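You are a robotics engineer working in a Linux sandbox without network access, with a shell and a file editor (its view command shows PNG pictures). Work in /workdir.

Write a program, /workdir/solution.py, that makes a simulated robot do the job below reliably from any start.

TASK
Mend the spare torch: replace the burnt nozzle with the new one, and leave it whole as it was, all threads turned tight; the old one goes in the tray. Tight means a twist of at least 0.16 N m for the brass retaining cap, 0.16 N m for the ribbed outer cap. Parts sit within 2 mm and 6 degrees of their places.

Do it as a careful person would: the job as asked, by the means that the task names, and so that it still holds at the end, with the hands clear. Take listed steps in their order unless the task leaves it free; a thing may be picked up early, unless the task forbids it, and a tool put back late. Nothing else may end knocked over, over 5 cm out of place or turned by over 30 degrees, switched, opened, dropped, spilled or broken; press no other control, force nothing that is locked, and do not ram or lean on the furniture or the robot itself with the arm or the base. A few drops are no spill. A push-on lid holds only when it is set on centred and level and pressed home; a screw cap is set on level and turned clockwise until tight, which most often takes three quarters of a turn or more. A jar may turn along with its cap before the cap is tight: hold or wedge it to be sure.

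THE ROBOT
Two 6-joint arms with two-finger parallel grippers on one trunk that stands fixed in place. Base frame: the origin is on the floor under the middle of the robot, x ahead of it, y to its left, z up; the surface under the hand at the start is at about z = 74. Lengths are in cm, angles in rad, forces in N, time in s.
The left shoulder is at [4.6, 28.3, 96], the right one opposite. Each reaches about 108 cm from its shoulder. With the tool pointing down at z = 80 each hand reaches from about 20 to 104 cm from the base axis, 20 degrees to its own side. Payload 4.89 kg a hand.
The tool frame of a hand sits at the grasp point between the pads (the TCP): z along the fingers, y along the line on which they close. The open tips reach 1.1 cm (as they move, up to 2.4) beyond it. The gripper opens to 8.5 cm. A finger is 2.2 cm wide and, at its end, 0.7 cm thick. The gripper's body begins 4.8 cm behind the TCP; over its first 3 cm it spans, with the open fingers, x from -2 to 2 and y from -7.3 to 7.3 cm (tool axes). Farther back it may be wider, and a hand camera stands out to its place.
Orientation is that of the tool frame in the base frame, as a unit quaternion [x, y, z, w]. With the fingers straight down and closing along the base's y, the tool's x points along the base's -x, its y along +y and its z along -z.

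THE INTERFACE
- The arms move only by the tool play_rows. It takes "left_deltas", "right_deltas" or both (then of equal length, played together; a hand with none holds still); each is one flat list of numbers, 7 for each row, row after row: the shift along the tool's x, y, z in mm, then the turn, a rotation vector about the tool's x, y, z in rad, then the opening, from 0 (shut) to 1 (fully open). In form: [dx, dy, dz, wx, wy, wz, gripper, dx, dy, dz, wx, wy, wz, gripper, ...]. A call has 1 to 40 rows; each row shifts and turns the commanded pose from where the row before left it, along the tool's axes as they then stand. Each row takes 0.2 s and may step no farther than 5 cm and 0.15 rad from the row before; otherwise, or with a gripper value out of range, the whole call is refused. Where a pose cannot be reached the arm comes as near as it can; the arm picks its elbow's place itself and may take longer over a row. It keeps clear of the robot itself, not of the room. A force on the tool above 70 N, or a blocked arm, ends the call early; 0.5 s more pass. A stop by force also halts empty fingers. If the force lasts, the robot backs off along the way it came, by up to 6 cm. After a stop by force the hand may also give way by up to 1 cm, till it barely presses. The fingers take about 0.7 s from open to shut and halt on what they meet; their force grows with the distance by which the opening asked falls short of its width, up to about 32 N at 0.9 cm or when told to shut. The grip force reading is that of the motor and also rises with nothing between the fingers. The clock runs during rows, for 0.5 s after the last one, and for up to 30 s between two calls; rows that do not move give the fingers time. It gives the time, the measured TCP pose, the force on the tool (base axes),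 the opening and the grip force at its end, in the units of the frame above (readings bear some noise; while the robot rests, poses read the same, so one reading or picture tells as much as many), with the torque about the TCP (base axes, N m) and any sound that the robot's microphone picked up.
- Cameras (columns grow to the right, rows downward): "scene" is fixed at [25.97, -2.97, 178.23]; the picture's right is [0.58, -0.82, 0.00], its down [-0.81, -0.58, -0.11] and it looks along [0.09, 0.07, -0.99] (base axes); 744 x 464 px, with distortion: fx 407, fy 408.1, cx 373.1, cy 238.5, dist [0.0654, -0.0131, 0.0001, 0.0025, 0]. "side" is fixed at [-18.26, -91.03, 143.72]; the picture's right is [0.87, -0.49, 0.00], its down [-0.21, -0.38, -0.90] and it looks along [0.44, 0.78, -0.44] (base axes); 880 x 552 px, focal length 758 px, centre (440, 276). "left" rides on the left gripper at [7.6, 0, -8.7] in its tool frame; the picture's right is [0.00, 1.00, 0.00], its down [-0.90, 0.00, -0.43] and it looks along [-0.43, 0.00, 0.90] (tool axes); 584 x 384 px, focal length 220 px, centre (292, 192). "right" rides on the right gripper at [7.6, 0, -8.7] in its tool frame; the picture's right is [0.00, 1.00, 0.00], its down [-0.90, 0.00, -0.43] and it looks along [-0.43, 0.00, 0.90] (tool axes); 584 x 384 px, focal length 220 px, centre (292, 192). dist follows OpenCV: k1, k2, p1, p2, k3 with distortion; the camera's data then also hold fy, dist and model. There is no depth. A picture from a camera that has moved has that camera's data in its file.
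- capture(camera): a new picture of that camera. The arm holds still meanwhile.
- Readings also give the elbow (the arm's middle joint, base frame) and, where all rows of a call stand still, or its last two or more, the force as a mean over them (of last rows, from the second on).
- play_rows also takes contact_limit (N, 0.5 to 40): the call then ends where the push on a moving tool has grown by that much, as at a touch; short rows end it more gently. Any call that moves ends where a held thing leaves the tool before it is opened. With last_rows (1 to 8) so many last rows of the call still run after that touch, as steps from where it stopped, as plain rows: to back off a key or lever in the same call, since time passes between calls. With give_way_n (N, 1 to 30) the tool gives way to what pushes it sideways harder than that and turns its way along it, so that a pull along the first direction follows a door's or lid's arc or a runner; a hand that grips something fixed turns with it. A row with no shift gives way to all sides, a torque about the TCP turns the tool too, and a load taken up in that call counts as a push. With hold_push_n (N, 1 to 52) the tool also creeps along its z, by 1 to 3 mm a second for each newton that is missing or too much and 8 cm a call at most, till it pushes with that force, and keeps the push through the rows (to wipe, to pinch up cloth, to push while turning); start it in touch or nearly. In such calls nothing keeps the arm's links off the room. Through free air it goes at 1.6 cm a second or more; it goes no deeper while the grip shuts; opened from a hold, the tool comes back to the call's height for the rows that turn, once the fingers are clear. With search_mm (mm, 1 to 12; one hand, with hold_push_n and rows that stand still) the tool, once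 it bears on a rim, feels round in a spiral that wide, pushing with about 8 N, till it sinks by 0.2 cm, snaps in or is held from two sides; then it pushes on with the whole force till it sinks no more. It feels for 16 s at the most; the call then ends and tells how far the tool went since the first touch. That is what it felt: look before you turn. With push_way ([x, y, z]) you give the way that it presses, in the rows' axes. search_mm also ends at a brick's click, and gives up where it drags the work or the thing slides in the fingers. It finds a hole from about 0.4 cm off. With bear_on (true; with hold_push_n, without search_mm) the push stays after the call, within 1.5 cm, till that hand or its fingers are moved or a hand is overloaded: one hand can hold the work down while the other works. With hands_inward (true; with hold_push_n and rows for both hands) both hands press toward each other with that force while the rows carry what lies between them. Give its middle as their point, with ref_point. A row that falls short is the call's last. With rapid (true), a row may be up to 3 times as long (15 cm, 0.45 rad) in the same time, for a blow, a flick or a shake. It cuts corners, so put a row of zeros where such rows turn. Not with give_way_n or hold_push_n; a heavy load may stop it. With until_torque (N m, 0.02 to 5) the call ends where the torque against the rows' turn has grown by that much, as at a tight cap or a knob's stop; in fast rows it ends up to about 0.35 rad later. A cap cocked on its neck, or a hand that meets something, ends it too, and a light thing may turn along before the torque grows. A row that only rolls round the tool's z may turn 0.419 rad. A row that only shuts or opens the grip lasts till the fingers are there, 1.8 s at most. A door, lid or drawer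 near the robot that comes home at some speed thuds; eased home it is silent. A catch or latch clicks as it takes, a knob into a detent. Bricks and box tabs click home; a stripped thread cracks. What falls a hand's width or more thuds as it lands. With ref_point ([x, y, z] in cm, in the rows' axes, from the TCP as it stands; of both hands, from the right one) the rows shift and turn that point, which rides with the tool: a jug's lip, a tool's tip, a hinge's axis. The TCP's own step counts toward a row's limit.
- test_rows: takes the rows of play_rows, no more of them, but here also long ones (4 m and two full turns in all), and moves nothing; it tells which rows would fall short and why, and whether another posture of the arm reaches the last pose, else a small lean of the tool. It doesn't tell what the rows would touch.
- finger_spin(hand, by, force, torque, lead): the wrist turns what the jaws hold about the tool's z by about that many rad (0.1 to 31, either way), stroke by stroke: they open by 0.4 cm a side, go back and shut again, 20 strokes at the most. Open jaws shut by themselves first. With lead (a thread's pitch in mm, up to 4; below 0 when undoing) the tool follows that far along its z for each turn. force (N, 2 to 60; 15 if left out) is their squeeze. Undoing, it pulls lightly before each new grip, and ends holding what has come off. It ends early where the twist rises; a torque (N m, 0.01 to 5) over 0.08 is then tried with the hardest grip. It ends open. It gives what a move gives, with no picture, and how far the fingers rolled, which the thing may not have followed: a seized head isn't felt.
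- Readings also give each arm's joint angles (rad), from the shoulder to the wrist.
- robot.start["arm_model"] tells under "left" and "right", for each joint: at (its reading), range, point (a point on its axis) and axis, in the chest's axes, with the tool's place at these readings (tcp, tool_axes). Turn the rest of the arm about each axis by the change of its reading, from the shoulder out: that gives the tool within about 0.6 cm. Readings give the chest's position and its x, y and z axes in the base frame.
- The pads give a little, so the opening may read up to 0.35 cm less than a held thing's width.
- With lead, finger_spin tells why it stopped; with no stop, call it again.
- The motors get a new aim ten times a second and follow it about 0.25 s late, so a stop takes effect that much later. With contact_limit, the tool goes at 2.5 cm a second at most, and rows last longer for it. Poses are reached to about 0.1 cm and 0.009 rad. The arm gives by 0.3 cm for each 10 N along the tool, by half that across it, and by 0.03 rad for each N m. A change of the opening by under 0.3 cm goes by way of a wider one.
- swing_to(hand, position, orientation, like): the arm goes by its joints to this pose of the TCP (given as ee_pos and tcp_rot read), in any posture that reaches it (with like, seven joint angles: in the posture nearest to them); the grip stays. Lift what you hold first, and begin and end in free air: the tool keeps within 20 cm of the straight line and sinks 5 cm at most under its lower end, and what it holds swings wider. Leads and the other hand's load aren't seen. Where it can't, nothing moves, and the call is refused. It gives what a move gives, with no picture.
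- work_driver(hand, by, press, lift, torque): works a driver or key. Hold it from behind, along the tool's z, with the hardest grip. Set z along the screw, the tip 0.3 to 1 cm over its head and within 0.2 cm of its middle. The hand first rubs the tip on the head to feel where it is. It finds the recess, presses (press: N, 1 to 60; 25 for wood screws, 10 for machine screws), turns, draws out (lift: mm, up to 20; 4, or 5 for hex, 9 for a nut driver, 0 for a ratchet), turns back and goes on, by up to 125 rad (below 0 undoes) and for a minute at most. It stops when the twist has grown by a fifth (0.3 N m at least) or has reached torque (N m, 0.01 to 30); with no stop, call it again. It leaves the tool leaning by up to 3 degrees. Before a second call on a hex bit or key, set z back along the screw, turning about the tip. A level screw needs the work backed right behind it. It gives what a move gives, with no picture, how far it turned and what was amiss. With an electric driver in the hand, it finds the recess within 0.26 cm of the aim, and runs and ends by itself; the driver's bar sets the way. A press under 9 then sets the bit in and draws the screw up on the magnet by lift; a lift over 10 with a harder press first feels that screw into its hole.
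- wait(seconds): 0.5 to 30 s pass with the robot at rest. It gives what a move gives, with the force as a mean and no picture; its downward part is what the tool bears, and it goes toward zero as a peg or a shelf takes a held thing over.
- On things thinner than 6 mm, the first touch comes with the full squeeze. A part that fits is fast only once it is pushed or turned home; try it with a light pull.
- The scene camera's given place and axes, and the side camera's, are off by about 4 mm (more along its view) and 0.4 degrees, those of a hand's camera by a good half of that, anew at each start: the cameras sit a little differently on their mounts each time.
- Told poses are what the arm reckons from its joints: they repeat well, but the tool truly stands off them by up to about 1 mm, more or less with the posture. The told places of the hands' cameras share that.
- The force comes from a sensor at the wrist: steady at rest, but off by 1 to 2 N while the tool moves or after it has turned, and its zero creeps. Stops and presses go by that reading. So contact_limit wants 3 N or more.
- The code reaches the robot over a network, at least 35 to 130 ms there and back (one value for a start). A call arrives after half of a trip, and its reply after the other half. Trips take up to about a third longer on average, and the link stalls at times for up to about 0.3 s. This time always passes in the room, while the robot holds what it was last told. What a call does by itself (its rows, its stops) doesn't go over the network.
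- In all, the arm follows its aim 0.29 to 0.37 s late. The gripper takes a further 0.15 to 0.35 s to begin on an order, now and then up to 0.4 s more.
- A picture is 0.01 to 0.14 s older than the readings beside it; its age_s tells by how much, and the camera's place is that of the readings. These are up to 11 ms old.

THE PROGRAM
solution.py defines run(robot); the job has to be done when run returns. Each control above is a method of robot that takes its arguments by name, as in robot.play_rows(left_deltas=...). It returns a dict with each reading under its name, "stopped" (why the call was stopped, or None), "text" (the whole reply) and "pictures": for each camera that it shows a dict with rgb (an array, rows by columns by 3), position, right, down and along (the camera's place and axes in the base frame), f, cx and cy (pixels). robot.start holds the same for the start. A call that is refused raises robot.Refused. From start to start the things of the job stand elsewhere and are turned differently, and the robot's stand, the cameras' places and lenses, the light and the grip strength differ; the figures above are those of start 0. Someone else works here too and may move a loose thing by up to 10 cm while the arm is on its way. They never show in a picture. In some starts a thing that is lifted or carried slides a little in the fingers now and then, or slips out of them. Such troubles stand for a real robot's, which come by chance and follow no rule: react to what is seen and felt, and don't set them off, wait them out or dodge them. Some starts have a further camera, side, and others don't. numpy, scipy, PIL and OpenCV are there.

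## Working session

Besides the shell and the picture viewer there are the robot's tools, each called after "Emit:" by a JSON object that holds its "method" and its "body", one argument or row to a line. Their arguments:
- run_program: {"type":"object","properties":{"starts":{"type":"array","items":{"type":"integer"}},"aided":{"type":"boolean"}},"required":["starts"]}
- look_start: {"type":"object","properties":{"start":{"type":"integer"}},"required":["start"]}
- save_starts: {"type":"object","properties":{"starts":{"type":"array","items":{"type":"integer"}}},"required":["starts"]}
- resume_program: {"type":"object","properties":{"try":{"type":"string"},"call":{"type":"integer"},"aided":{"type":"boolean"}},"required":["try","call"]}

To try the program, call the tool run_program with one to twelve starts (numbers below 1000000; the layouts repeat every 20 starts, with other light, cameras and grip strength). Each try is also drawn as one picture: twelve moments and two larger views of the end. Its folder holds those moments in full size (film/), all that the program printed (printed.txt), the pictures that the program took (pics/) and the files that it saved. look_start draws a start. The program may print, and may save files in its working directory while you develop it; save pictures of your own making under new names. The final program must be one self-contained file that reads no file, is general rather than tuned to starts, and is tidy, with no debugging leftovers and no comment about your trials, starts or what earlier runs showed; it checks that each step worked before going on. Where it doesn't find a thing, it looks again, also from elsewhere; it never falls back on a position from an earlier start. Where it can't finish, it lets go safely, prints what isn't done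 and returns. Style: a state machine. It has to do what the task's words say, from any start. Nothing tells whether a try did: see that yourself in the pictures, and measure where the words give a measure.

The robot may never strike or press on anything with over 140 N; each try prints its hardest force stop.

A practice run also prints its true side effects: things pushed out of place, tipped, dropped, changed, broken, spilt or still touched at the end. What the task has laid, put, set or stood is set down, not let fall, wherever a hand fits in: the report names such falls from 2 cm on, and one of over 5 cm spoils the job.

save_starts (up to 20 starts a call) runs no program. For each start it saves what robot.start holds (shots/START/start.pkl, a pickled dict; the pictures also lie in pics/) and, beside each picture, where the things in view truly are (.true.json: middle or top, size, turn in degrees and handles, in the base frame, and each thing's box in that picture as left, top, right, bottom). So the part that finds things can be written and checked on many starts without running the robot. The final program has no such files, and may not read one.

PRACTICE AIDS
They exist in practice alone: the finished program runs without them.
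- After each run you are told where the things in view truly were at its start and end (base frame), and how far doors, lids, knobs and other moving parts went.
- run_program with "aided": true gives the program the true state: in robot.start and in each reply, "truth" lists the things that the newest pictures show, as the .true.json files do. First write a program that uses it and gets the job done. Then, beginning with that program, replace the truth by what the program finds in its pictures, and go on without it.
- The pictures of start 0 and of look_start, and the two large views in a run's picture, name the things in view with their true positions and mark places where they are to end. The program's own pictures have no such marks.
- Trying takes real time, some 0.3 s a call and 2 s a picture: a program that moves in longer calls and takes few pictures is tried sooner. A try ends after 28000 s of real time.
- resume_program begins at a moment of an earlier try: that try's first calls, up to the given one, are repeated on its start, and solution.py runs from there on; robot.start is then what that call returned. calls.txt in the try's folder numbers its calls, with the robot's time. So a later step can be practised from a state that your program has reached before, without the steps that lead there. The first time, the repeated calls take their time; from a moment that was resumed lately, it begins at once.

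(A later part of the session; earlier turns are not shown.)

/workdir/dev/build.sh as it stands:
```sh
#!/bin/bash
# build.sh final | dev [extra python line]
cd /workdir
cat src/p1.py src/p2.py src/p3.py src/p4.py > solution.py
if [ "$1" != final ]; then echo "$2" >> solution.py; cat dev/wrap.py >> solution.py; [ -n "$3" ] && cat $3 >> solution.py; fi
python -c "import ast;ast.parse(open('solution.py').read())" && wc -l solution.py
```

```bash
cd /workdir && sed -n 1,330p src/p4.py
```

```text
# ---------------------------------------------------------------- the job

PITCH = 0.15
THREAD_ANGLE = 6 * np.pi
THREAD_DEPTH = PITCH * THREAD_ANGLE / (2 * np.pi)
OVERRUN = 1.2  # how far at least a cap is turned on past the end of its thread
TWIST_AIM, TWIST_ENOUGH = 0.26, 0.23  # N m, well over the 0.16 asked for
TWIST_JAM = 0.7  # N m, short of what would turn the whole torch
TRAVEL, OVERVIEW = 20.0, 32.0  # heights of the TCP over the table
HOVER = 5.5  # how far short of a grip the last look is taken
AMPLE = 1.5  # room around the hand beyond which more is of no use
FIRST_LOOK = (33.0, 8.0)
RIGHT_HAND_REST = np.array([50.0, -45.0, 135.0])


class State(Enum):
    SURVEY = auto()
    MEASURE_TORCH = auto()
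    NEXT_STEP = auto()
    TAKE_OFF = auto()
    PUT_ASIDE = auto()
    PUT_IN_TRAY = auto()
    FIND = auto()
    STAND_UP = auto()
    PICK_UP = auto()
    PUT_ON = auto()
    SETTLE = auto()
    TIGHTEN = auto()
    RECOVER = auto()
    PROBE_TORCH = auto()
    DONE = auto()


class Goal(Enum):
    BENCH = "stand the {} on the bench"
    TRAY = "leave the {} in the tray"
    TORCH = "fit the {} to the torch"


# The part, where it is to go, and the state that begins the step. The last one only checks, if all is well.
STEPS = (
    (NOZZLE, Goal.BENCH, State.FIND),
    (OUTER, Goal.BENCH, State.TAKE_OFF),
    (SHIELD, Goal.BENCH, State.TAKE_OFF),
    (BRASS, Goal.BENCH, State.TAKE_OFF),
    (BURNT, Goal.TRAY, State.TAKE_OFF),
    (NOZZLE, Goal.TORCH, State.FIND),
    (BRASS, Goal.TORCH, State.FIND),
    (SHIELD, Goal.TORCH, State.FIND),
    (OUTER, Goal.TORCH, State.FIND),
    (BURNT, Goal.TRAY, State.FIND),
)
LOOK_ALIKE = {NOZZLE: SHIELD, SHIELD: NOZZLE, BURNT: NOZZLE}


@dataclass
class Turnover:
    """A way to take a part up and tip it."""
    merit: float
    span: float
    opening: float
    grip: Stance
    even: Stance  # the same grip, turned about the part's axis till both fingers are at one height
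    tipping: np.ndarray


class Job:
    """The state machine: each state is the method of that name, and returns the next state."""

    def __init__(self, robot):
        self.robot, self.hand, self.bench = robot, Hand(robot), Bench()
        self.mount, self.wood = np.zeros(6), None
        self.step, self.part, self.goal = -1, None, None
        self.visits = Counter()  # of each state, in this step
        self.wound = 0.0  # how far the cap of this step is screwed on
        self.lost_at, self.misses, self.maybe_on_torch = None, 0, False
        self.bad_grips = []

    def run(self):
        state = State.SURVEY
        while state is not State.DONE:
            self.visits[state] += 1
            if self.visits[state] > (16 if state is State.FIND else 8):
                raise GiveUp(f"no headway in {state.name}")
            try:
                state = getattr(self, state.name.lower())()
            except Dropped:
                print(f"The {self.part.name} is not in the fingers as it should be.")
                state = State.RECOVER
            except Blocked as reason:
                print(f"A move failed: {reason}")
                if self.part is None:
                    raise GiveUp("the arm cannot get to the torch") from None
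                state = State.RECOVER
        self.stand_clear()

    # ---- looking

    @property
    def travel(self):
        return self.bench.table + TRAVEL

    def room(self, stance, *openings):
        gap = self.bench.room(self.hand.balls(stance, openings), self.part) if self.bench.slabs else AMPLE
        return min(gap, self.hand.leeway(stance), AMPLE)

    def fly(self, goal):
        """Go to a pose high over the bench: straight if there is room, else upright along the bench's near side."""
        hand = self.hand
        hand.rise(self.travel - 2)
        routes = [[hand.now, goal]]
        for lane in (np.inf, 44.0, 34.0):
            turnings = [hand.stance(np.minimum(end.position, (lane, np.inf, np.inf)), hand.roll_of(end)) for end in routes[0]]
            routes.append([hand.now, *turnings, goal])

        def room(route):
            stances = [stance for a, b in zip(route, route[1:]) for stance in hand.way(a, b, 12)]
            return min(1.0, *(self.room(stance, hand.opening) for stance in stances))

        for stance in max(routes, key=room)[1:]:
            hand.move(stance)

    def see(self, past_torch=True):
        picture = self.robot.capture(camera="left")["pictures"]["left"]
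        view = View(picture, self.hand.opening, self.mount, self.wood)
        if past_torch:
            view.hide(self.bench.column())
        if self.hand.load:
            now = self.hand.now
            view.hide(np.vstack(surface(self.hand.load, Pose(now.position + now.axes @ self.hand.offset, now.back))))
        return view

    def look_from(self, place, height, past_torch=True):
        """A picture with the camera over a place, or as near to that as there is room."""
        hand, z = self.hand, self.bench.table + height
        wanted = at(place, z)
        for _ in range(3):
            wanted = at(place, z) - CAMERA_OFFSET * hand.stance(wanted).axes[:, 0]
        for shift in sorted(product(range(-24, 25, 2), range(-24, 25, 2), [0]), key=np.linalg.norm):
            stance = hand.stance(wanted + shift)
            if self.room(stance, hand.opening) > 1.2:
                break
        else:
            raise Blocked("there is no room to look")
        self.fly(stance)
        return self.see(past_torch)

    def overview(self, spread):
        """Pictures from high up, all round the torch."""
        corners = ((-13, -spread), (2, -spread), (2, spread), (-13, spread))
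        views = [self.look_from(self.bench.axis + corner, OVERVIEW) for corner in corners]
        for slab in (BASE, TRAY, BOARD):
            self.bench.locate(views, slab)
        return views

    def sight(self, slab):
        """Measure a slab's place from straight above, following it if it has been moved."""
        for attempt in range(5):
            before = self.bench.slabs[slab]
            if not self.bench.locate([self.look_from(before, TRAVEL + (3 if attempt > 2 else 0), slab is not BASE)], slab):
                self.overview(16 + 4 * attempt)
            elif apart(before, self.bench.slabs[slab]) < 1.0:
                return
        raise GiveUp(f"the {slab.name} is not to be seen")

    def inspect(self, guess):
        """The pose of the part if three close pictures show it near a guess, else None."""
        bench, part = self.bench, self.part
        outward = -self.hand.stance(guess).axes[:, 0]
        aside = np.cross(UP, outward)
        views = [self.look_from(guess - back * outward + side * aside, TRAVEL - 2) for back, side in ((10, 0), (1, 9), (1, -9))]
        for slab in (TRAY, BOARD):
            bench.locate(views, slab)
        for middle in islice(bench.sightings(views, part, guess), 3):
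            if apart(middle, guess) < 5:
                pose = fit_part(views, part, middle, bench.table)
                rival = fit_part(views, LOOK_ALIKE[part], middle, bench.table).match if part in LOOK_ALIKE else 0
                if pose.match > max(0.55, rival):
                    return pose
        return None

    def look_again(self, pose, past_torch=True):
        """The part's pose from a look between the open fingers, or None if it is not as expected."""
        seen = refine([self.see(past_torch)], self.part, pose, 2, (0.35, 0.3, 0.25, 0.25))
        return seen if seen.match > 0.6 * pose.match and apart(seen.middle, pose.middle) < 0.45 else None

    # ---- touching

    def go_over(self, stance, opening=None):
        self.hand.rise(self.travel - 2)
        if opening is not None:
            self.hand.open(opening)
        self.fly(stance.at_height(self.travel))

    def feel_tip(self, expected, margin):
        """The height of the torch's tip, felt with shut fingers."""
        hand = self.hand
        stance = hand.stance(at(self.bench.axis, expected + finger_reach(0)), hand.roll)
        hand.rise(stance.position[2] + margin + 1.5)
        hand.move(stance.shifted((margin + 1.5) * UP))
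        hand.open(0)
        if not hand.feel(stance.shifted(margin * UP), 0.4):
            hand.feel(stance.shifted(-margin * UP), 0.1, 3.0)
        tip = hand.now.position[2] - finger_reach(0)
        hand.rise(self.travel - 2)
        return tip

    def hover(self, grip, opening):
        """Stop short of a grip on the bench for a last look; tell the part's pose, or None if it is gone."""
        stance = grip.shifted(HOVER * grip.back)
        self.go_over(stance, opening)
        self.hand.move(stance, 3.0)
        return self.look_again(self.bench.parts[self.part])

    def take(self, grip, pose, span=None):
        """Go on to the grip and lift the part; tell False if the fingers meet something first."""
        hand = self.hand
        before = hand.now
        if hand.feel(grip, 0.4, 5.0) and not hand.now.resembles(grip, 0.4, 0.1):
            self.bad_grips.append(grip)
            hand.move(before)
            return False
        hand.grasp(self.part, pose.middle, span)
        del self.bench.parts[self.part]
        hand.rise(self.travel)
        return True

    def set_down(self, stance):
        """Lower the held part until it stands, let go and rise."""
        hand = self.hand
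        hand.move(stance.shifted(3.5 * UP), 3.0)
        if not hand.feel(stance.shifted(0.7 * UP), 0.45):
            hand.feel(stance.shifted(-0.65 * UP))
        hand.release()
        hand.rise(stance.position[2] + HOVER)

    def on_torch(self):
        """The middle of the part as it sits on the torch; a cap stands higher the less it is screwed on."""
        loose = np.clip(1 - self.wound / THREAD_ANGLE, 0, 1) * self.part.threaded
        return self.bench.seated(self.part, THREAD_DEPTH * loose)

    def straddle(self, roll, opening, lift=0.0):
        """Bring the open fingers down around the part on the torch; tell whether they got there."""
        hand, part = self.hand, self.part
        self.sight(BASE)
        stance = hand.gripping(part, self.on_torch() + lift * UP, roll)
        self.go_over(hand.stance(stance.position), opening)
        hand.spin(roll)
        hand.move(stance.shifted((part.height + 1) * UP))
        return not hand.feel(stance, 0.45, 6.0)

    def regrip(self, roll):
        """Take a new grip on the part on the torch, with the wrist turned to roll; tell the idle twist."""
        hand, part = self.hand, self.part
        hand.open(part.width + PLAY)
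        hand.spin(roll)
        stance = hand.gripping(part, self.on_torch(), roll)
        if apart(stance.position, hand.now.position) > 0.08 or abs(stance.position[2] - hand.now.position[2]) > 0.15:
            hand.feel(stance, 0.4, 8.0)
        idle = hand.twist
        hand.grasp(part, self.on_torch())
        return idle

    def stand_clear(self):
        self.hand.rise(self.travel + 4)
        self.hand.open(FULL_OPENING)

    # ---- planning odd grips

    def turnovers(self, pose, ways, tilt, cost):
        """Ways to tip the part to a tilt, with the fingers closing across one of the headings."""
        part = self.part
        pinch = min(part.collar - 0.15, part.height / 2) - part.height / 2
        waist = pose.middle + pinch * pose.axis
        for way, side, lean in product(ways, (1, -1), np.arange(-4, 8) * 0.15):
            level, back = heading(way + np.pi / 2), leaning(lean, way)
            end_lean = abs(pose.tilt - tilt - lean)
            deepest = min(1.3, *((rest_height(part, t) + pinch * np.cos(t) - 0.17 - 1.1 * np.sin(a)) / np.cos(a)
                                 for t, a in ((pose.tilt, abs(lean)), (tilt, end_lean))))
            breadth = (np.vstack(surface(part, pose)) - waist) @ level
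            span = np.ptp(breadth)
            if end_lean > 1.15 or deepest < 0.25 or span > FULL_OPENING - PLAY:
                continue
            axes = np.column_stack([np.cross(back, side * level), side * level, -back])
            options = []
            for bank, depth, play in product((0, 0.3, -0.3, 0.6, -0.6), (deepest, min(deepest, 0.35)), (PLAY, PLAY / 2)):
                even = Stance(waist + (breadth.max() - span / 2) * level + (finger_reach(span) - depth) * back, axes)
                grip = even.turned(turn(bank * pose.axis), waist)
                room = min(self.room(grip, span, span + play), self.room(grip.shifted(HOVER * grip.back), span + play))
                merit = (room + 4 * min(room, 0.3) + 2 * min(depth, 0.6) + 1.2 * play - abs(bank)
                         - 0.3 * (lean ** 2 + end_lean ** 2) - cost)
                if room > -0.4:
                    options.append(Turnover(merit, span, span + play, grip, even, turn((tilt - pose.tilt) * level)))
                if room == AMPLE:
                    break
            yield from sorted(options, key=lambda option: -option.merit)[:2]

    def releases(self, pose, turnover, spots):
        """Ways to leave the tipped part on one of the spots: (merit, the tool's pose, the part's pose)."""
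        for (rank, spot), swing in product(enumerate(spots), np.arange(12) * np.pi / 6):
            motion = turn(swing * UP) @ turnover.tipping
            end = Pose(spot, motion @ pose.axis)
            end.middle = at(spot, self.bench.table + rest_height(self.part, end.tilt))
            release = turnover.even.turned(motion, pose.middle).shifted(end.middle - pose.middle)
            room = min(self.room(stance, turnover.span, turnover.span + PLAY)
                       for stance in (release, release.at_height(self.travel)))
            if room > 0.6:
                if end.tilt > 0.6:  # the next grip will come at a slant, from the side of the tip
                    slant = leaning(0.8, end.heading)
                    room += 2 * self.room(self.hand.stance(end.middle + 4 * slant, 0, slant), 0)
                yield room - 0.05 * rank - 0.02 * abs(self.hand.roll_of(release)), release, end

    def plan_turnover(self, pose):
        """The best way within reach to stand the part up, else to lay it down handier, else just to move it."""
        hand, part = self.hand, self.part
        spots = list(islice(self.bench.spots(part, hand.pivot), 5))
        any_way = pose.heading + np.arange(12) * np.pi / 6
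        ways = any_way if np.sin(pose.tilt) < UPRIGHT else [pose.heading]
        aims = ((ways, 0, 0), (ways, 0.35, 0.25), (ways, 0.52, 0.7), (ways, part.lies, 3), (any_way, pose.tilt, 3.7))
        turnovers = sorted((way for aim in aims for way in self.turnovers(pose, *aim)), key=lambda way: -way.merit)
        for turnover in islice((way for way in turnovers if self.is_untried(way.grip)), 60):
            over = turnover.grip.shifted(HOVER * turnover.grip.back).at_height(self.travel)
            if self.room(over, turnover.opening) < 0.5:
                continue
            for _, release, end in sorted(self.releases(pose, turnover, spots), key=lambda way: -way[0])[:9:3]:
                if not hand.can_reach(over, turnover.grip):
                    self.bad_grips.append(turnover.grip)
                    break
```

```bash
cd /workdir && sed -n 330,640p src/p4.py; cat dev/wrap.py dev/chaos.py
```

```text
                    break
                if hand.can_reach(over, release.at_height(self.travel), release):
                    return turnover, release, end
        raise GiveUp(f"there is no way to grip the {part.name}")

    def is_untried(self, grip):
        return not any(grip.resembles(other, 0.7, 0.12) for other in self.bad_grips)

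    # ---- states

    def survey(self):
        """Get the right hand out of the way; find the torch, the tray and the free bench."""
        start = self.robot.start
        shift = Rotation.from_quat(start["right_tcp_rot"]).inv().apply(RIGHT_HAND_REST - start["right_ee_pos"])
        self.robot.play_rows(right_deltas=[*map(float, 10 * shift / 16), 0, 0, 0, 1] * 16)
        for shift in ((0, 0), (0, -18), (0, 18), (12, 0), (12, -25), (12, 25)):
            view = self.look_from(np.add(FIRST_LOOK, shift), OVERVIEW + 2, past_torch=False)
            if self.bench.locate([view], BASE):
                self.wood = view.wood
                break
        else:
            raise GiveUp("the torch is not to be seen")
        views = self.overview(16)
        if TRAY not in self.bench.slabs:
            views += self.overview(32)
        if TRAY not in self.bench.slabs:
            raise GiveUp("the tray is not to be seen")
        self.bench.map_out(views)
        for middle in islice(self.bench.sightings(views, NOZZLE, self.bench.axis), 1):
            self.bench.parts[NOZZLE] = Pose(middle, UP)
        return State.MEASURE_TORCH

    def measure_torch(self):
        """Find the torch's axis and height, and with them how the camera sits on its mount."""
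        hand, bench = self.hand, self.bench
        self.sight(BASE)
        before, sightings = bench.slabs[BASE], []
        tip = at(bench.axis, bench.table + TORCH_HEIGHT)

        def sight_bore(stances, slack):
            for stance in stances:
                if abs(hand.roll_of(stance) - hand.roll) > 0.5:
                    hand.spin(hand.roll_of(stance))
                hand.move(stance, 2.5)
                view = self.see(past_torch=False)
                pixel = find_bore(view, tip, 1.5)
                if pixel is not None:
                    sightings.append((view, pixel))
            return fit_mount(sightings, tip, slack)

        backs = [leaning(0.3, way) for way in (np.pi / 2, 0, -np.pi / 2)]
        tip, self.mount, _ = sight_bore([hand.stance(at(tip + 15 * back, tip[2] + 3.5), 0, back) for back in backs]
                                        + [hand.stance(tip + 10 * UP)], 0.7)
        if len(sightings) < 3:
            return State.MEASURE_TORCH
        bench.eccentricity = tip[:2] - before[:2]
        tip[2] = self.feel_tip(tip[2], 1.0)
        bench.table = tip[2] - TORCH_HEIGHT
        hand.open(FULL_OPENING)
        tip, self.mount, _ = fit_mount(sightings, tip, 0.03)
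        tip, self.mount, error = sight_bore([hand.stance(tip - UP, roll) for roll in (0, 1.4, -1.4, -ROLL_LIMIT)]
                                            + [hand.stance(tip + 9 * UP, -ROLL_LIMIT)], 0.03)
        hand.spin(0)
        self.sight(BASE)
        bench.eccentricity = tip[:2] - bench.slabs[BASE][:2]
        if len(sightings) < 7 or error > 0.6 or np.linalg.norm(bench.eccentricity) > 0.3:
            bench.eccentricity, self.mount = np.zeros(2), np.zeros(6)
            return State.MEASURE_TORCH
        return State.NEXT_STEP

    def next_step(self):
        self.step += 1
        if self.step == len(STEPS):
            return State.DONE
        self.part, self.goal, state = STEPS[self.step]
        self.wound = THREAD_ANGLE if state is State.TAKE_OFF else 0.0
        self.lost_at, self.misses, self.maybe_on_torch = self.bench.axis, 0, False
        self.visits.clear()
        return state

    def take_off(self):
        """Unscrew the part if it is a cap, try with a light pull whether it is free, and lift it off the torch."""
        hand, part = self.hand, self.part
        screwed = part.threaded and self.wound > -OVERRUN
        if not self.straddle(-ROLL_LIMIT if screwed else 0, part.width + PLAY):
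            return State.PROBE_TORCH
        while screwed:  # strokes of nearly a full turn leave no side load, even if the grip is a little off centre
            self.regrip(-ROLL_LIMIT)
            self.wound -= hand.spin(ROLL_LIMIT, PITCH, until_torque=TWIST_JAM)
            screwed = self.wound > -OVERRUN and not hand.stopped
        if not hand.load:
            self.regrip(0)
        seat = hand.now
        if hand.feel(seat.shifted(UP), 0.15, 8.0):
            hand.move(seat)
            hand.release()
            self.wound = max(self.wound, 0)
            return State.TAKE_OFF
        clear = hand.carrying(self.bench.seated(part, part.under - part.seat + 0.3), hand.roll)
        hand.move(clear, 1.0)
        hand.rise(self.travel)
        hand.spin(0)
        return State.PUT_IN_TRAY if self.goal is Goal.TRAY else State.PUT_ASIDE

    def put_aside(self):
        """Stand the held part on a free place of the bench."""
        hand, bench, part = self.hand, self.bench, self.part
        hand.rise(self.travel)
        for spot in islice(bench.spots(part, hand.pivot), 10):
            pose = Pose(at(spot, bench.table + part.height / 2), UP)
            stance = hand.carrying(pose.middle)
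            if self.room(stance, part.width + PLAY) < 1 or not hand.can_reach(stance.at_height(self.travel), stance):
                continue
            self.go_over(stance)
            view = self.see()
            if not bench.is_bare(view, spot):
                bench.clutter.append(spot)
                for slab in (TRAY, BOARD):
                    bench.locate([view], slab)
                return State.PUT_ASIDE
            self.set_down(stance)
            bench.parts[part] = pose
            return State.NEXT_STEP if self.goal is Goal.BENCH and self.look_again(pose) else State.FIND
        raise GiveUp("there is no free place on the bench")

    def put_in_tray(self):
        """Set the held part down on the tray's floor."""
        hand, bench = self.hand, self.bench
        self.sight(TRAY)
        floor = at(bench.slabs[TRAY], bench.table + TRAY_FLOOR + self.part.height / 2)
        stances = [hand.carrying(floor + shift, roll) for shift in ((0, 0, 0), (2, 0, 0), (0, 2, 0), (0, -2, 0))
                   for roll in (0, -0.8, 0.8, -1.6, 1.6)]
        for stance in sorted(stances, key=lambda stance: -self.room(stance, self.part.width + PLAY)):
            if hand.can_reach(stance.at_height(self.travel), stance):
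                self.go_over(stance)
                self.set_down(stance)
                bench.parts[self.part] = Pose(at(stance.position, floor[2]), UP)
                return State.FIND
        raise GiveUp("the tray is out of reach")

    def find(self):
        """Look for the part where it was last, then over ever more of the bench."""
        bench, part = self.bench, self.part
        self.hand.rise(self.travel - 2)
        self.hand.open(FULL_OPENING)
        last = bench.parts.pop(part, None)
        if last:
            self.lost_at, guesses = last.middle, [last.middle]
        else:
            views = self.overview(16 + 10 * self.misses)
            bench.map_out(views)
            sightings = bench.sightings(views, part, self.lost_at)
            guesses = list(islice(filter(self.hand.is_near, sightings), 2 + self.misses))
        pose = next(filter(None, map(self.inspect, guesses)), None)
        if pose is None:
            if not last and self.maybe_on_torch:
                return State.PROBE_TORCH
            self.misses += not last
            if self.misses > 2:
                raise GiveUp(f"the {part.name} is not to be seen")
            return State.FIND
        bench.parts[part], self.misses, self.maybe_on_torch = pose, 0, False
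        if self.goal is Goal.TRAY and bench.in_tray(pose):
            return State.NEXT_STEP
        if pose.tilt > UPRIGHT:
            return State.STAND_UP
        return State.NEXT_STEP if self.goal is Goal.BENCH else State.PICK_UP

    def stand_up(self):
        """Grip a part that lies, leans or stands awkwardly with a slanted hand, and stand it on a free place."""
        hand, pose = self.hand, self.bench.parts[self.part]
        turnover, release, end = self.plan_turnover(pose)
        if self.hover(turnover.grip, turnover.opening) is None or not self.take(turnover.grip, pose, turnover.span):
            return State.FIND
        self.go_over(release)
        self.set_down(release)
        self.bench.parts[self.part] = end
        hand.rise(self.travel)
        hand.move(hand.stance(hand.now.position))
        return State.FIND

    def pick_up(self):
        """Grip the upright part from above."""
        hand, part = self.hand, self.part
        pose = self.bench.parts[part]
        rooms = {roll: self.room(hand.gripping(part, pose.middle, roll), part.width, part.width + PLAY)
                 for roll in np.arange(-13, 14) * 0.2}
        for roll in sorted(rooms, key=lambda roll: 0.05 * abs(roll) - rooms[roll]):
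            grip = hand.gripping(part, pose.middle, roll)
            if rooms[roll] > -0.1 and self.is_untried(grip) and hand.can_reach(grip.at_height(self.travel), grip):
                break
        else:
            return State.STAND_UP
        pose = self.hover(grip, part.width + PLAY)
        if pose is None or not self.take(hand.gripping(part, pose.middle, roll), pose):
            return State.FIND
        return State.PUT_IN_TRAY if self.goal is Goal.TRAY else State.PUT_ON

    def put_on(self):
        """Lower the held part over the torch until it rests."""
        hand, part = self.hand, self.part
        self.wound = 0.0
        self.sight(BASE)
        rest = hand.carrying(self.on_torch())
        entry = part.under - part.seat
        self.go_over(rest)
        hand.move(rest.shifted((entry + 1.5) * UP))
        if not hand.feel(rest.shifted(0.9 * UP), 0.3):
            hand.feel(rest.shifted(-0.45 * UP), 0.1, 3.5)
        short = hand.now.position[2] - rest.position[2]
        if short > min(0.6 * entry, 2.0):
            return State.PUT_ASIDE
        hand.release()
        return State.TIGHTEN if part.threaded else State.SETTLE

    def settle(self):
        """Check by eye and by the height of its tip that the part sits; if not, centre it from two sides."""
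        hand, bench, part = self.hand, self.bench, self.part
        hand.rise(hand.gripping(part, bench.seated(part)).position[2] + HOVER)
        centred = self.look_again(Pose(bench.seated(part), UP), past_torch=False)
        expected = bench.seated(part)[2] + part.height / 2
        excess = self.feel_tip(expected, 0.5) - expected
        if centred and abs(excess) < 0.15:
            return State.NEXT_STEP
        if excess < -0.3:
            raise Dropped
        if self.visits[State.SETTLE] % 3 == 0:
            return State.TAKE_OFF
        self.straddle(np.pi / 2, part.width + 2 * PLAY, 0.1)
        for _ in range(2):
            hand.grasp(part, bench.seated(part))
            hand.spin(hand.roll - 0.4)
            hand.release()
            hand.spin(hand.roll - 1.2)
        return State.SETTLE

    def tighten(self):
        """Screw the cap on in strokes, the last stretch in small steps that watch the twist."""
        hand, part = self.hand, self.part
        twist = 0.0
        while twist < TWIST_ENOUGH and self.wound < 1.5 * THREAD_ANGLE:
            loose = THREAD_ANGLE - 0.8 - self.wound
            quick = loose > 0.3 and twist < 0.1
            idle = self.regrip(ROLL_LIMIT if quick or hand.roll < 1.4 - ROLL_LIMIT else hand.roll)
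            if quick:
                self.wound -= hand.spin(max(hand.roll - loose, -ROLL_LIMIT), PITCH, until_torque=0.2)
            else:
                for _ in range(10):
                    self.wound -= hand.spin(hand.roll - (0.13 if hand.twist - idle < 0.05 else 0.06), PITCH)
                    if hand.twist - idle > TWIST_AIM:
                        break
            loaded = hand.twist
            hand.release()
            twist = loaded - hand.twist
        print(f"The {part.name} took {self.wound / (2 * np.pi):.2f} turns and a twist of {twist:.2f} N m.")
        if twist < TWIST_ENOUGH or self.wound < THREAD_ANGLE - np.pi:
            return State.TAKE_OFF
        hand.rise(self.travel)
        return State.NEXT_STEP

    def recover(self):
        """After a slip, a missed grip or a failed move: keep what is still held, else look for the part."""
        hand, bench = self.hand, self.bench
        position = hand.now.position
        over_torch = apart(position, bench.axis) < 1.5
        aloft = not over_torch or position[2] > bench.table + self.part.under + 3
        if hand.load and aloft and hand.still_holds():
            return State.PUT_ASIDE
        hand.open(self.part.width + PLAY)
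        self.lost_at, self.maybe_on_torch = position, apart(position, bench.axis) < 20
        hand.rise(self.travel)
        return State.PROBE_TORCH if over_torch else State.FIND

    def probe_torch(self):
        """Feel with half-shut fingers whether the part is on the torch; that also centres it."""
        hand, part = self.hand, self.part
        self.maybe_on_torch = False
        self.straddle(np.pi / 2, FULL_OPENING, 0.1)
        for roll in (np.pi / 2, 0):
            hand.spin(roll)
            hand.open(part.width - 0.65)
            there = hand.opening > part.width - 0.38
            hand.open(part.width + 2 * PLAY)
            if not there:
                return State.FIND
        return State.TAKE_OFF

    def give_up(self, reason):
        """Put down what is held, get clear and say what is left to do."""
        print(f"Stopped: {reason}.")
        for part, goal, _ in STEPS[max(self.step, 0):]:
            print("Not done:", goal.value.format(part.name))
        for action in ([self.put_aside] if self.hand.load else []) + [self.stand_clear]:
            try:
                action()
            except (GiveUp, Dropped, Blocked, self.robot.Refused) as trouble:
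                print(f"Could not {action.__name__.replace('_', ' ')}: {trouble!r}")


def run(robot):
    job = Job(robot)
    try:
        job.run()
        print("The torch has its new nozzle and is closed tight; the burnt nozzle is in the tray.")
    except (GiveUp, Blocked, robot.Refused) as reason:
        job.give_up(reason)


# ======================= dev wrapper (never in the final file)
import pickle, time, traceback, functools
np.set_printoptions(precision=2, suppress=True, linewidth=220)
_run = run
_DB, _TR, _J = [], {}, []
_PN = [p.name for p in (BURNT, NOZZLE, BRASS, SHIELD, OUTER)]
STOP_AT = globals().get('STOP_AT')
class _Stop(Exception): pass
class _Robot:
    def __init__(s, r):
        s.r, s.start, s.Refused, s.o, s.n = r, r.start, r.Refused, r.start, 0; s.ut(r.start)
    def ut(s, o):
        s.n += 1
        for t in o.get('truth', []):
            old = _TR.get(t['name']); held = _J and _J[0].part and _J[0].part.name == t['name']
            if old and 'centre' in t and (t['name'] in _PN or t['name'] in ('tray', 'nozzle peg board', 'spare torch head', 'swirl ring', 'torch electrode', 'torch leaflet')):
                d = np.linalg.norm(np.subtract(t['centre'], old['centre']))
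                if d > 0.25 and not (held and _J[0].hand.load): print('      !! moved', t['name'], old['centre'], '->', t['centre'], 'tilt', t['tilt'])
            _TR[t['name']] = t
    def play_rows(s, **k):
        o = s.r.play_rows(**k); s.ut(o); s.o = o
        live = {t['name']: t for t in o.get('truth', [])}; x = ''
        R = Rotation.from_quat(o['left_tcp_rot']).as_matrix()
        if _J and _J[0].part and _J[0].part.name in live:
            t = live[_J[0].part.name]; x = f"part {np.array(t['centre'])} t{t['tilt']}"
            if _J[0].hand.load: x += f" inhand {(np.array(t['centre']) - o['left_ee_pos']) @ R - _J[0].hand.offset}"
        opt = {a[:3]: b for a, b in k.items() if 'deltas' not in a}
        snd = [(a, b) for a, b in o.items() if not a.startswith(('left_', 'right_', 'chest', 'left joints', 'right joints')) and b and a not in ('t', 'text', 'truth', 'pictures', 'stopped')]
        print(f"        .{s.n-1} t{o['t']} n{len(k.get('left_deltas', []))//7} {opt or ''} p{np.array(o['left_ee_pos'])} b{-R[:2,2]} q7 {o['left_joint angles'][6]:.2f} op {o['left_opening']} F{np.array(o['left_ft_force'])} Mz {o['left_moment'][2]} {x} {'STOP ' + o['stopped'][11:75] if o['stopped'] else ''} {snd or ''}", flush=True)
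        return o
    def test_rows(s, **k):
        o = s.r.test_rows(**k); s.ut(o)
        if 'fall short' in o['text']: print('      test', o['text'][:130])
        return o
    def capture(s, **k):
        o = s.r.capture(**k); s.ut(o); j = _J[0]
        _DB.append(dict(tag=f"{j.state_name} {j.part.name if j.part else ''}", pic=o['pictures']['left'], p=j.hand.now.position, R=j.hand.now.axes, open=j.hand.opening, mount=j.mount, wood=j.wood, truth=dict(_TR), slabs={a.name: b for a, b in j.bench.slabs.items()}, table=j.bench.table, load=j.hand.load and j.hand.load.name, offset=j.hand.offset))
        print(f'        .{s.n-1} pic {len(_DB)-1}')
        return o
def _state(name):
    f = getattr(Job, name)
    @functools.wraps(f)
    def g(self):
        if not _J: _J.append(self)
        self.state_name = name
        if name == 'next_step' and self.step == STOP_AT: raise _Stop
        if name != 'next_step': print(f"== {name} [{self.part.name if self.part else ''}] t={self.robot.o['t']} call {self.robot.n-1}", flush=True)
        return f(self)
    setattr(Job, name, g)
for _s in State:
    if _s is not State.DONE: _state(_s.name.lower())
def _true(n):
    t = _TR.get(n); return f"true {np.array(t['centre'])} t{t['tilt']}" if t else ''
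def _ps(p): return p and f"{p.middle} tilt {np.degrees(p.tilt):.0f} head {np.degrees(p.heading):.0f} match {p.match:.2f}"
def _spy(owner, name, text):
    f = owner[name] if isinstance(owner, dict) else getattr(owner, name)
    def g(*a, **k):
        r = f(*a, **k); print('   ', name, text(r, *a, **k), flush=True); return r
    owner.__setitem__(name, g) if isinstance(owner, dict) else setattr(owner, name, g)
_spy(globals(), 'fit_part', lambda r, v, p, *a: f"{p.name}: {_ps(r)} | {_true(p.name)}")
_spy(globals(), 'fit_mount', lambda r, s, *a: f"n={len(s)} tip {r[0]} mount {r[1][:3]} {r[1][3:]*100} err {r[2]:.2f}")
_spy(globals(), 'find_slab', lambda r, v, s, t: f"{s.name} n={len(v)} {r} {r is not None and round(float(slab_match(v, s, r, 0.9)), 2)}")
_spy(Job, 'feel_tip', lambda r, s, e, m: f"{r:.2f} excess {r-e:.2f}")
_spy(Job, 'look_again', lambda r, s, p, **k: f"{_ps(r)} shift {r and r.middle - p.middle} | {_true(s.part.name)}")
_spy(Bench, 'is_bare', lambda r, s, v, p: f"{p} {r}")
def run(robot):
    try:
        _run(_Robot(robot))
    except _Stop:
        print('dev stop')
    except Exception:
        print('CRASH', traceback.format_exc())
    finally:
        pickle.dump(_DB, open('db.pkl', 'wb'))
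        print('END', {n: (t['centre'], t['tilt']) for n, t in _TR.items() if n in _PN})
        print(' ' * 3000)
_spy(Job, 'plan_turnover', lambda r, s, p: f"merit {r[0].merit:.1f} span {r[0].span:.1f}/{r[0].opening:.1f} lean {r[0].grip.back[:2]} room {s.room(r[0].grip, r[0].span, r[0].opening):.2f} -> {r[2].middle[:2]} tilt {np.degrees(r[2].tilt):.0f} head {np.degrees(r[2].heading):.0f} lean {r[1].back[:2]}")

# ---- dev only: let go of parts in the air to exercise the recovery
_DROPS = Counter(); _RNG = []
def _chaos(name):
    f = getattr(Job, name)
    @functools.wraps(f)
    def g(self):
        if not _RNG: _RNG.append(np.random.default_rng(int(self.robot.start['pictures']['left']['rgb'].sum()) + CHAOS_SEED))
        rng, hand = _RNG[0], self.hand
        if _DROPS[self.step] < 1 and rng.random() < CHAOS_P:
            _DROPS[self.step] += 1
            if rng.random() < 0.2:
                xy, back = self.bench.axis + rng.normal(0, 0.25, 2), leaning(rng.uniform(0, 0.1), rng.uniform(0, 6.3))
            else:
                xy, back = self.bench.axis + [rng.normal(0, 2.5), rng.uniform(-16, 16)], leaning(rng.uniform(0.1, 0.45), rng.uniform(0, 6.3))
            st = hand.stance(at(xy, self.travel), 0, back)
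            if self.room(st, hand.opening) > 0.3:
                hand.move(st); part = hand.load; hand.release(); hand.move(hand.stance(st.position)); hand.open(0); hand.load = part
                t = _TR[part.name]
                print(f"CHAOS {part.name} from {xy - self.bench.axis} -> {np.array(t['centre']) - at(self.bench.axis, 74)} tilt {t['tilt']} call {self.robot.n-1}")
                raise Dropped
        return f(self)
    setattr(Job, name, g)
for _n in ('put_aside', 'put_on', 'put_in_tray'): _chaos(_n)
```

```bash
cd /workdir && cat dev/lib.py dev/t4.py dev/t8.py dev/a.sh dev/b.sh dev/ed.py; ls runs | tail -30
```

```text
import pickle,time,glob,sys
exec(''.join(open(f'/workdir/src/p{k}.py').read() for k in (1,2,3,4)))
np.set_printoptions(precision=2,suppress=True,linewidth=200)
PARTS={p.name:p for p in (BURNT,NOZZLE,BRASS,SHIELD,OUTER)}
def tile(v,part,pose,size=190,ink=False):
    u=v.project(pose.middle); k=size/((part.width+part.height)*1.1*v.scale(pose.middle))
    M=np.array([[k,0,size/2-k*u[0]],[0,k,size/2-k*u[1]]])
    src=np.ascontiguousarray(v.picture['rgb'][...,::-1]) if not ink else np.dstack([np.uint8(v.ink(part.ink)*255)]*2+[np.uint8(np.maximum(v.ink(part.ink),0.4*(1-v.sight))*255)])
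    im=cv2.warpAffine(src,M,(size,size),flags=cv2.INTER_CUBIC)
    P,N=outline(v,part,pose)
    for q in v.project(P): cv2.circle(im,tuple(np.round(M@[*q,1]).astype(int)),1,(255,255,0),-1)
    return im
def sheet(ims,cols,f='pics/m1.png'):
    ims=list(ims)
    while len(ims)%cols: ims.append(np.zeros_like(ims[0]))
    cv2.imwrite(f,np.vstack([np.hstack(ims[k:k+cols]) for k in range(0,len(ims),cols)]))
def load(r): return pickle.load(open(f'/workdir/runs/{r}/db.pkl','rb'))
def bench_of(d):
    B=Bench(); B.table=d['table']; B.slabs={s:d['slabs'][s.name] for s in (BASE,TRAY,BOARD) if s.name in d['slabs']}; return B
def view_of(d,hide=True):
    v=View(d['pic'],d['open'],d['mount'],d['wood'])
    if hide: v.hide(bench_of(d).column())
    return v
def triples(r):
    DB=load(r); i=0
    while i<len(DB)-2:
        ds=DB[i:i+3]
        if all(d['tag'].startswith('find') and d['p'][2]<97 and d['tag']==ds[0]['tag'] for d in ds):
            part=PARTS[ds[0]['tag'][5:]]; t=ds[2]['truth'].get(part.name); B=bench_of(ds[2])
            if t and apart(t['centre'],ds[0]['p'])<9 and t['centre'][2]<82:
                off=np.r_[B.axis-ds[2]['truth']['spare torch head']['centre'][:2],B.table-74]
                yield i,part,[view_of(d) for d in ds],np.array(t['centre'])+off,t['tilt'],B
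            i+=3
        else: i+=1
exec(open('dev/lib.py').read())
for r in sys.argv[1:]:
    for i,part,V,c,tilt,B in triples(r):
        t0=time.time(); p=fit_part(V,part,at(c+[0.3,-0.3,0],B.table+min(part.radius,part.height/2)),B.table); dt=time.time()-t0
        rv=fit_part(V,LOOK_ALIKE[part],c,B.table).match if part in LOOK_ALIKE else 0
        print(r,i,f'{part.name[:12]:12s} err',p.middle-c,f'tilt {np.degrees(p.tilt):.0f}/{tilt} m {p.match:.2f} rival {rv:.2f} {dt:.1f}s',flush=True)
exec(open('dev/lib.py').read())
ims=[];n=0;keep=[]
for r in sorted(x[5:] for a in sys.argv[1:] for x in glob.glob(f'runs/{a}*')):
    for i,part,V,c,tilt,B in triples(r):
        if tilt<5 and (part not in (BRASS,OUTER) and abs(c[2]-B.table-part.height/2)<0.45): continue
        p=fit_part(V,part,at(c+[0.3,-0.3,0],B.table+min(part.radius,part.height/2)),B.table); n+=1
        if abs(np.degrees(p.tilt)-tilt)>14 or abs(p.middle[2]-c[2])>0.25 or p.match<0.66:
            print(r,i,f'{part.name[:6]} err',p.middle-c,f'tilt {np.degrees(p.tilt):.0f}/{tilt} m {p.match:.2f}',flush=True)
            ims+=[tile(v,part,p,160) for v in V]+[tile(v,part,p,160,ink=True) for v in V]
print(n); sheet(ims[:42],6)
#!/bin/bash
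# anomalies only
for r in "$@"; do echo "--- $r: $(grep '^==' runs/$r/printed.txt | awk '{printf "%s ", $2}' | sed 's/survey measure_torch //; s/take_off put_aside/T/g; s/find pick_up put_on settle/S/g; s/find pick_up put_on tighten/C/g; s/take_off put_in_tray find/B/')"; grep "^The\|^CHAOS\|^A move\|^Stopped\|^Could\|CRASH\|!! moved\|Error\|look_again None" runs/$r/printed.txt | grep -v "has its new" | sed 's/ \+/ /g; s/turns and a twist of//' | cut -c1-150; echo "   tips $(grep feel_tip runs/$r/printed.txt | awk '{printf "%s ", $4}')"; done
#!/bin/bash
# drop episodes
for r in "$@"; do echo "--- $r"; awk '/^CHAOS/{printf "\n%s :", $0; on=1; next} /^== /{if(on) printf " %s", substr($2,1,7); if($2=="take_off"||$2=="tighten")on=0} /^Stopped|^A move|^Could|CRASH|Error/{printf "\n  %s", $0} /is not in the fingers/{if(on!=1){printf "\n  SLIP %s %s:",$2,$3}; on=2} END{print ""}' runs/$r/printed.txt | sed 's/ \+/ /g; s/CHAOS //; s/\[ /[/g; s/ \]/]/g; s/ recover//; s/ribbed outer cap/outer/; s/brass retaining cap/brass/; s/torch shield/shield/; s/ nozzle//; s/\.\([0-9]\)[0-9]/.\1/g; /^$/d' | cut -c1-210; done
class F:
    def __init__(s,k): s.f=f'/workdir/src/p{k}.py'; s.p=open(s.f).read()
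    def sub(s,a,b):
        assert s.p.count(a)==1,(s.p.count(a),a); s.p=s.p.replace(a,b); return s
    def cut(s,a,b,new):
        assert s.p.count(a)==1,(s.p.count(a),a)
        i=s.p.index(a); j=s.p.index(b,i) if b else len(s.p); s.p=s.p[:i]+new+s.p[j:]; return s
    def __enter__(s): return s
    def __exit__(s,e,*a):
        if e is None: open(s.f,'w').write(s.p)
014_start16
014_start3
014_start4
014_start6
015_start14
015_start2
015_start4
015_start9
016_start0
016_start1
016_start10
016_start11
016_start14
016_start3
016_start4
016_start5
016_start6
016_start7
016_start8
016_start9
017_start12
017_start13
017_start15
017_start17
017_start18
017_start19
017_start2
017_start4
017_start5
017_start7
```

```bash
cd /workdir && dev/build.sh final
```

```text
1397 solution.py
```

Emit:
{"method": "run_program", "body": {
  "starts": [24,21,34,22]
}}

```text
start 24: the program ran to its end; ended at 986 s after 625 calls; force stops 0; side effects: none; picture: runs/018_start24/film.png
truly, at the start (base frame, cm): new nozzle middle [41.3, 11.0, 76.1], turned 148.0 degrees; torch shield middle [48.0, -10.0, 86.9], turned -90.0 degrees; ribbed outer cap middle [48.0, -10.0, 83.9], turned -90.0 degrees; tip tray top [42.1, -28.6, 74.4], turned -65.0 degrees; torch leaflet middle [71.8, -11.4, 87.3], turned -74.0 degrees; tray middle [42.1, -28.6, 75.4], turned -65.0 degrees; nozzle peg board middle [42.3, 11.3, 75.0], turned -86.0 degrees; spare torch head middle [48.0, -10.0, 79.6], turned -90.0 degrees
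truly, at the end (base frame, cm): new nozzle middle [48.0, -10.0, 85.8], turned -46.0 degrees; torch shield middle [48.0, -10.1, 86.9], turned 154.0 degrees; ribbed outer cap middle [48.0, -10.0, 83.9], turned -52.0 degrees; burnt nozzle middle [42.1, -28.7, 76.0], turned -98.0 degrees; tip tray top [42.1, -28.6, 74.4], turned -65.0 degrees; tray middle [42.1, -28.6, 75.4], turned -65.0 degrees; black rest button middle [62.4, -58.8, 76.3], turned -90.0 degrees; spare torch head middle [48.0, -10.0, 79.6], turned -90.0 degrees; brass locating pin middle [62.4, -64.2, 77.0], turned -90.0 degrees; blue heel post middle [67.8, -58.8, 76.7], turned -90.0 degrees; black rest button middle [62.4, -69.6, 76.3], turned -90.0 degrees; black rest button middle [67.8, -64.2, 76.3], turned -90.0 degrees
The burnt nozzle is not in the fingers as it should be.
The brass retaining cap took 2.99 turns and a twist of 0.29 N m.
The torch shield is not in the fingers as it should be.
The torch shield is not in the fingers as it should be.
The torch shield is not in the fingers as it should be.
The torch shield is not in the fingers as it should be.
The torch shield is not in the fingers as it should be.
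The ribbed outer cap took 2.99 turns and a twist of 0.31 N m.
The torch has its new nozzle and is closed tight; the burnt nozzle is in the tray.

start 21: the program ran to its end; ended at 891 s after 563 calls; force stops 0; side effects: none; picture: runs/018_start21/film.png
truly, at the start (base frame, cm): new nozzle middle [42.2, 13.1, 75.0], turned -146.0 degrees; torch shield middle [43.0, 0.0, 86.9], turned -90.0 degrees; ribbed outer cap middle [43.0, 0.0, 83.9], turned -90.0 degrees; tip tray top [45.5, -26.3, 74.4], turned -109.0 degrees; nozzle peg board middle [43.0, 23.0, 75.0], turned -67.0 degrees; tray middle [45.5, -26.3, 75.4], turned -109.0 degrees; spare torch head middle [43.0, 0.0, 79.6], turned -90.0 degrees; torch leaflet middle [67.9, -6.5, 87.3], turned -92.0 degrees; black rest button middle [57.4, -48.8, 76.3], turned -90.0 degrees; blue heel post middle [62.8, -48.8, 76.7], turned -90.0 degrees
truly, at the end (base frame, cm): new nozzle middle [43.0, 0.1, 85.8], turned 130.0 degrees; torch shield middle [43.0, 0.1, 86.9], turned -81.0 degrees; ribbed outer cap middle [43.0, 0.0, 83.9], turned -37.0 degrees; burnt nozzle middle [45.6, -26.2, 76.0], turned -105.0 degrees; tip tray top [45.5, -26.3, 74.4], turned -109.0 degrees; tray middle [45.5, -26.3, 75.4], turned -109.0 degrees; black rest button middle [57.4, -48.8, 76.3], turned -90.0 degrees; brass locating pin middle [57.4, -54.2, 77.0], turned -90.0 degrees; blue heel post middle [62.8, -48.8, 76.7], turned -90.0 degrees; black rest button middle [62.8, -54.2, 76.3], turned -90.0 degrees; black rest button middle [57.4, -59.6, 76.3], turned -90.0 degrees; post rack middle [65.5, -54.2, 74.9], turned -90.0 degrees; brass locating pin middle [62.8, -59.6, 77.0], turned -90.0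 degrees; blue heel post middle [68.2, -54.2, 76.7], turned -90.0 degrees; red guide post middle [73.6, -48.8, 78.3], turned -90.0 degrees; blue heel post middle [68.2, -59.6, 76.7], turned -90.0 degrees
The new nozzle is not in the fingers as it should be.
The new nozzle is not in the fingers as it should be.
The brass retaining cap is not in the fingers as it should be.
The brass retaining cap took 2.98 turns and a twist of 0.27 N m.
The ribbed outer cap took 2.97 turns and a twist of 0.26 N m.
The torch has its new nozzle and is closed tight; the burnt nozzle is in the tray.

start 34: the program ran to its end; ended at 570 s after 365 calls; force stops 0; side effects: none; picture: runs/018_start34/film.png
truly, at the start (base frame, cm): new nozzle middle [41.7, 24.3, 76.1], turned -158.0 degrees; torch shield middle [38.0, 0.0, 86.9], turned -90.0 degrees; ribbed outer cap middle [38.0, 0.0, 83.9], turned -90.0 degrees; tip tray top [31.6, -26.2, 74.4], turned -111.0 degrees; torch leaflet middle [61.9, -1.9, 87.3], turned -74.0 degrees; blue heel post middle [57.8, -48.8, 76.7], turned -90.0 degrees; black rest button middle [52.4, -48.8, 76.3], turned -90.0 degrees; nozzle peg board middle [38.4, 27.2, 75.0], turned -92.0 degrees; red guide post middle [68.6, -48.8, 78.3], turned -90.0 degrees; tray middle [31.6, -26.2, 75.4], turned -111.0 degrees; spare torch head middle [38.0, 0.0, 79.6], turned -90.0 degrees; brass locating pin middle [52.4, -54.2, 77.0], turned -90.0 degrees; black rest button middle [57.8, -54.2, 76.3], turned -90.0 degrees; blue heel post middle [63.2, -54.2, 76.7], turned -90.0 degrees; post rack middle [60.5, -54.2, 74.9], turned -90.0 degrees
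truly, at the end (base frame, cm): new nozzle middle [38.0, 0.0, 85.8], turned -120.0 degrees; torch shield middle [38.1, 0.0, 86.9], turned -88.0 degrees; ribbed outer cap middle [38.0, 0.0, 83.9], turned -51.0 degrees; burnt nozzle middle [31.7, -26.2, 76.0], turned -111.0 degrees; tip tray top [31.6, -26.2, 74.4], turned -111.0 degrees; tray middle [31.6, -26.2, 75.4], turned -111.0 degrees; black rest button middle [52.4, -48.8, 76.3], turned -90.0 degrees; brass locating pin middle [52.4, -54.2, 77.0], turned -90.0 degrees; blue heel post middle [57.8, -48.8, 76.7], turned -90.0 degrees; black rest button middle [52.4, -59.6, 76.3], turned -90.0 degrees; black rest button middle [57.8, -54.2, 76.3], turned -90.0 degrees; brass locating pin middle [57.8, -59.6, 77.0], turned -90.0 degrees; post rack middle [60.5, -54.2, 74.9], turned -90.0 degrees; blue heel post middle [63.2, -54.2, 76.7], turned -90.0 degrees; spare torch head middle [38.0, 0.0, 79.6], turned -90.0 degrees; red guide post middle [68.6, -48.8, 78.3], turned -90.0 degrees
The brass retaining cap took 3.03 turns and a twist of 0.29 N m.
The ribbed outer cap took 3.00 turns and a twist of 0.29 N m.
The torch has its new nozzle and is closed tight; the burnt nozzle is in the tray.

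start 22: the program ran to its end; ended at 769 s after 464 calls; force stops 0; side effects: none; picture: runs/018_start22/film.png
truly, at the start (base frame, cm): new nozzle middle [44.8, 8.3, 75.6], turned -55.0 degrees; torch shield middle [38.0, -5.0, 86.9], turned -90.0 degrees; ribbed outer cap middle [38.0, -5.0, 83.9], turned -90.0 degrees; tip tray top [40.5, -25.3, 74.4], turned -82.0 degrees; torch leaflet middle [65.4, 1.4, 87.3], turned -77.0 degrees; tray middle [40.5, -25.3, 75.4], turned -82.0 degrees; nozzle peg board middle [37.1, 12.9, 75.0], turned -91.0 degrees; spare torch head middle [38.0, -5.0, 79.6], turned -90.0 degrees; black rest button middle [52.4, -53.8, 76.3], turned -90.0 degrees; blue heel post middle [57.8, -53.8, 76.7], turned -90.0 degrees
truly, at the end (base frame, cm): new nozzle middle [38.0, -5.1, 85.8], turned 125.0 degrees; torch shield middle [38.0, -5.1, 86.9], turned 106.0 degrees; ribbed outer cap middle [38.0, -5.0, 83.9], turned -38.0 degrees; burnt nozzle middle [40.6, -25.4, 76.0], turned -98.0 degrees; tip tray top [40.5, -25.3, 74.4], turned -82.0 degrees; tray middle [40.5, -25.3, 75.4], turned -82.0 degrees; black rest button middle [52.4, -53.8, 76.3], turned -90.0 degrees; blue heel post middle [57.8, -53.8, 76.7], turned -90.0 degrees; brass locating pin middle [52.4, -59.2, 77.0], turned -90.0 degrees; black rest button middle [57.8, -59.2, 76.3], turned -90.0 degrees; spare torch head middle [38.0, -5.0, 79.6], turned -90.0 degrees; black rest button middle [52.4, -64.6, 76.3], turned -90.0 degrees; post rack middle [60.5, -59.2, 74.9], turned -90.0 degrees; blue heel post middle [63.2, -59.2, 76.7], turned -90.0 degrees; brass locating pin middle [57.8, -64.6, 77.0], turned -90.0 degrees; red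 guide post middle [68.6, -53.8, 78.3], turned -90.0 degrees
The new nozzle is not in the fingers as it should be.
The brass retaining cap took 2.99 turns and a twist of 0.23 N m.
The ribbed outer cap took 2.98 turns and a twist of 0.26 N m.
The torch has its new nozzle and is closed tight; the burnt nozzle is in the tray.
```

```bash
cd /workdir && ls runs/018_start24 runs/018_start24/pics | head -20; ls runs/018_start24/pics | wc -l; head -5 runs/018_start24/calls.txt | cut -c1-300; grep -n -i "left the\|stop" runs/018_start24/calls.txt | cut -c1-220 | head -40
```

```text
runs/018_start24:
calls.txt
film
film.png
pics
printed.txt
solution.py

runs/018_start24/pics:
000_left.json
000_left.png
000_right.json
000_right.png
000_scene.json
000_scene.png
000_side.json
000_side.png
004_left.json
004_left.png
006_left.json
248
1 4.0 s play_rows
2 6.0 s play_rows
3 6.0 s capture
4 9.2 s play_rows
5 9.2 s capture
```

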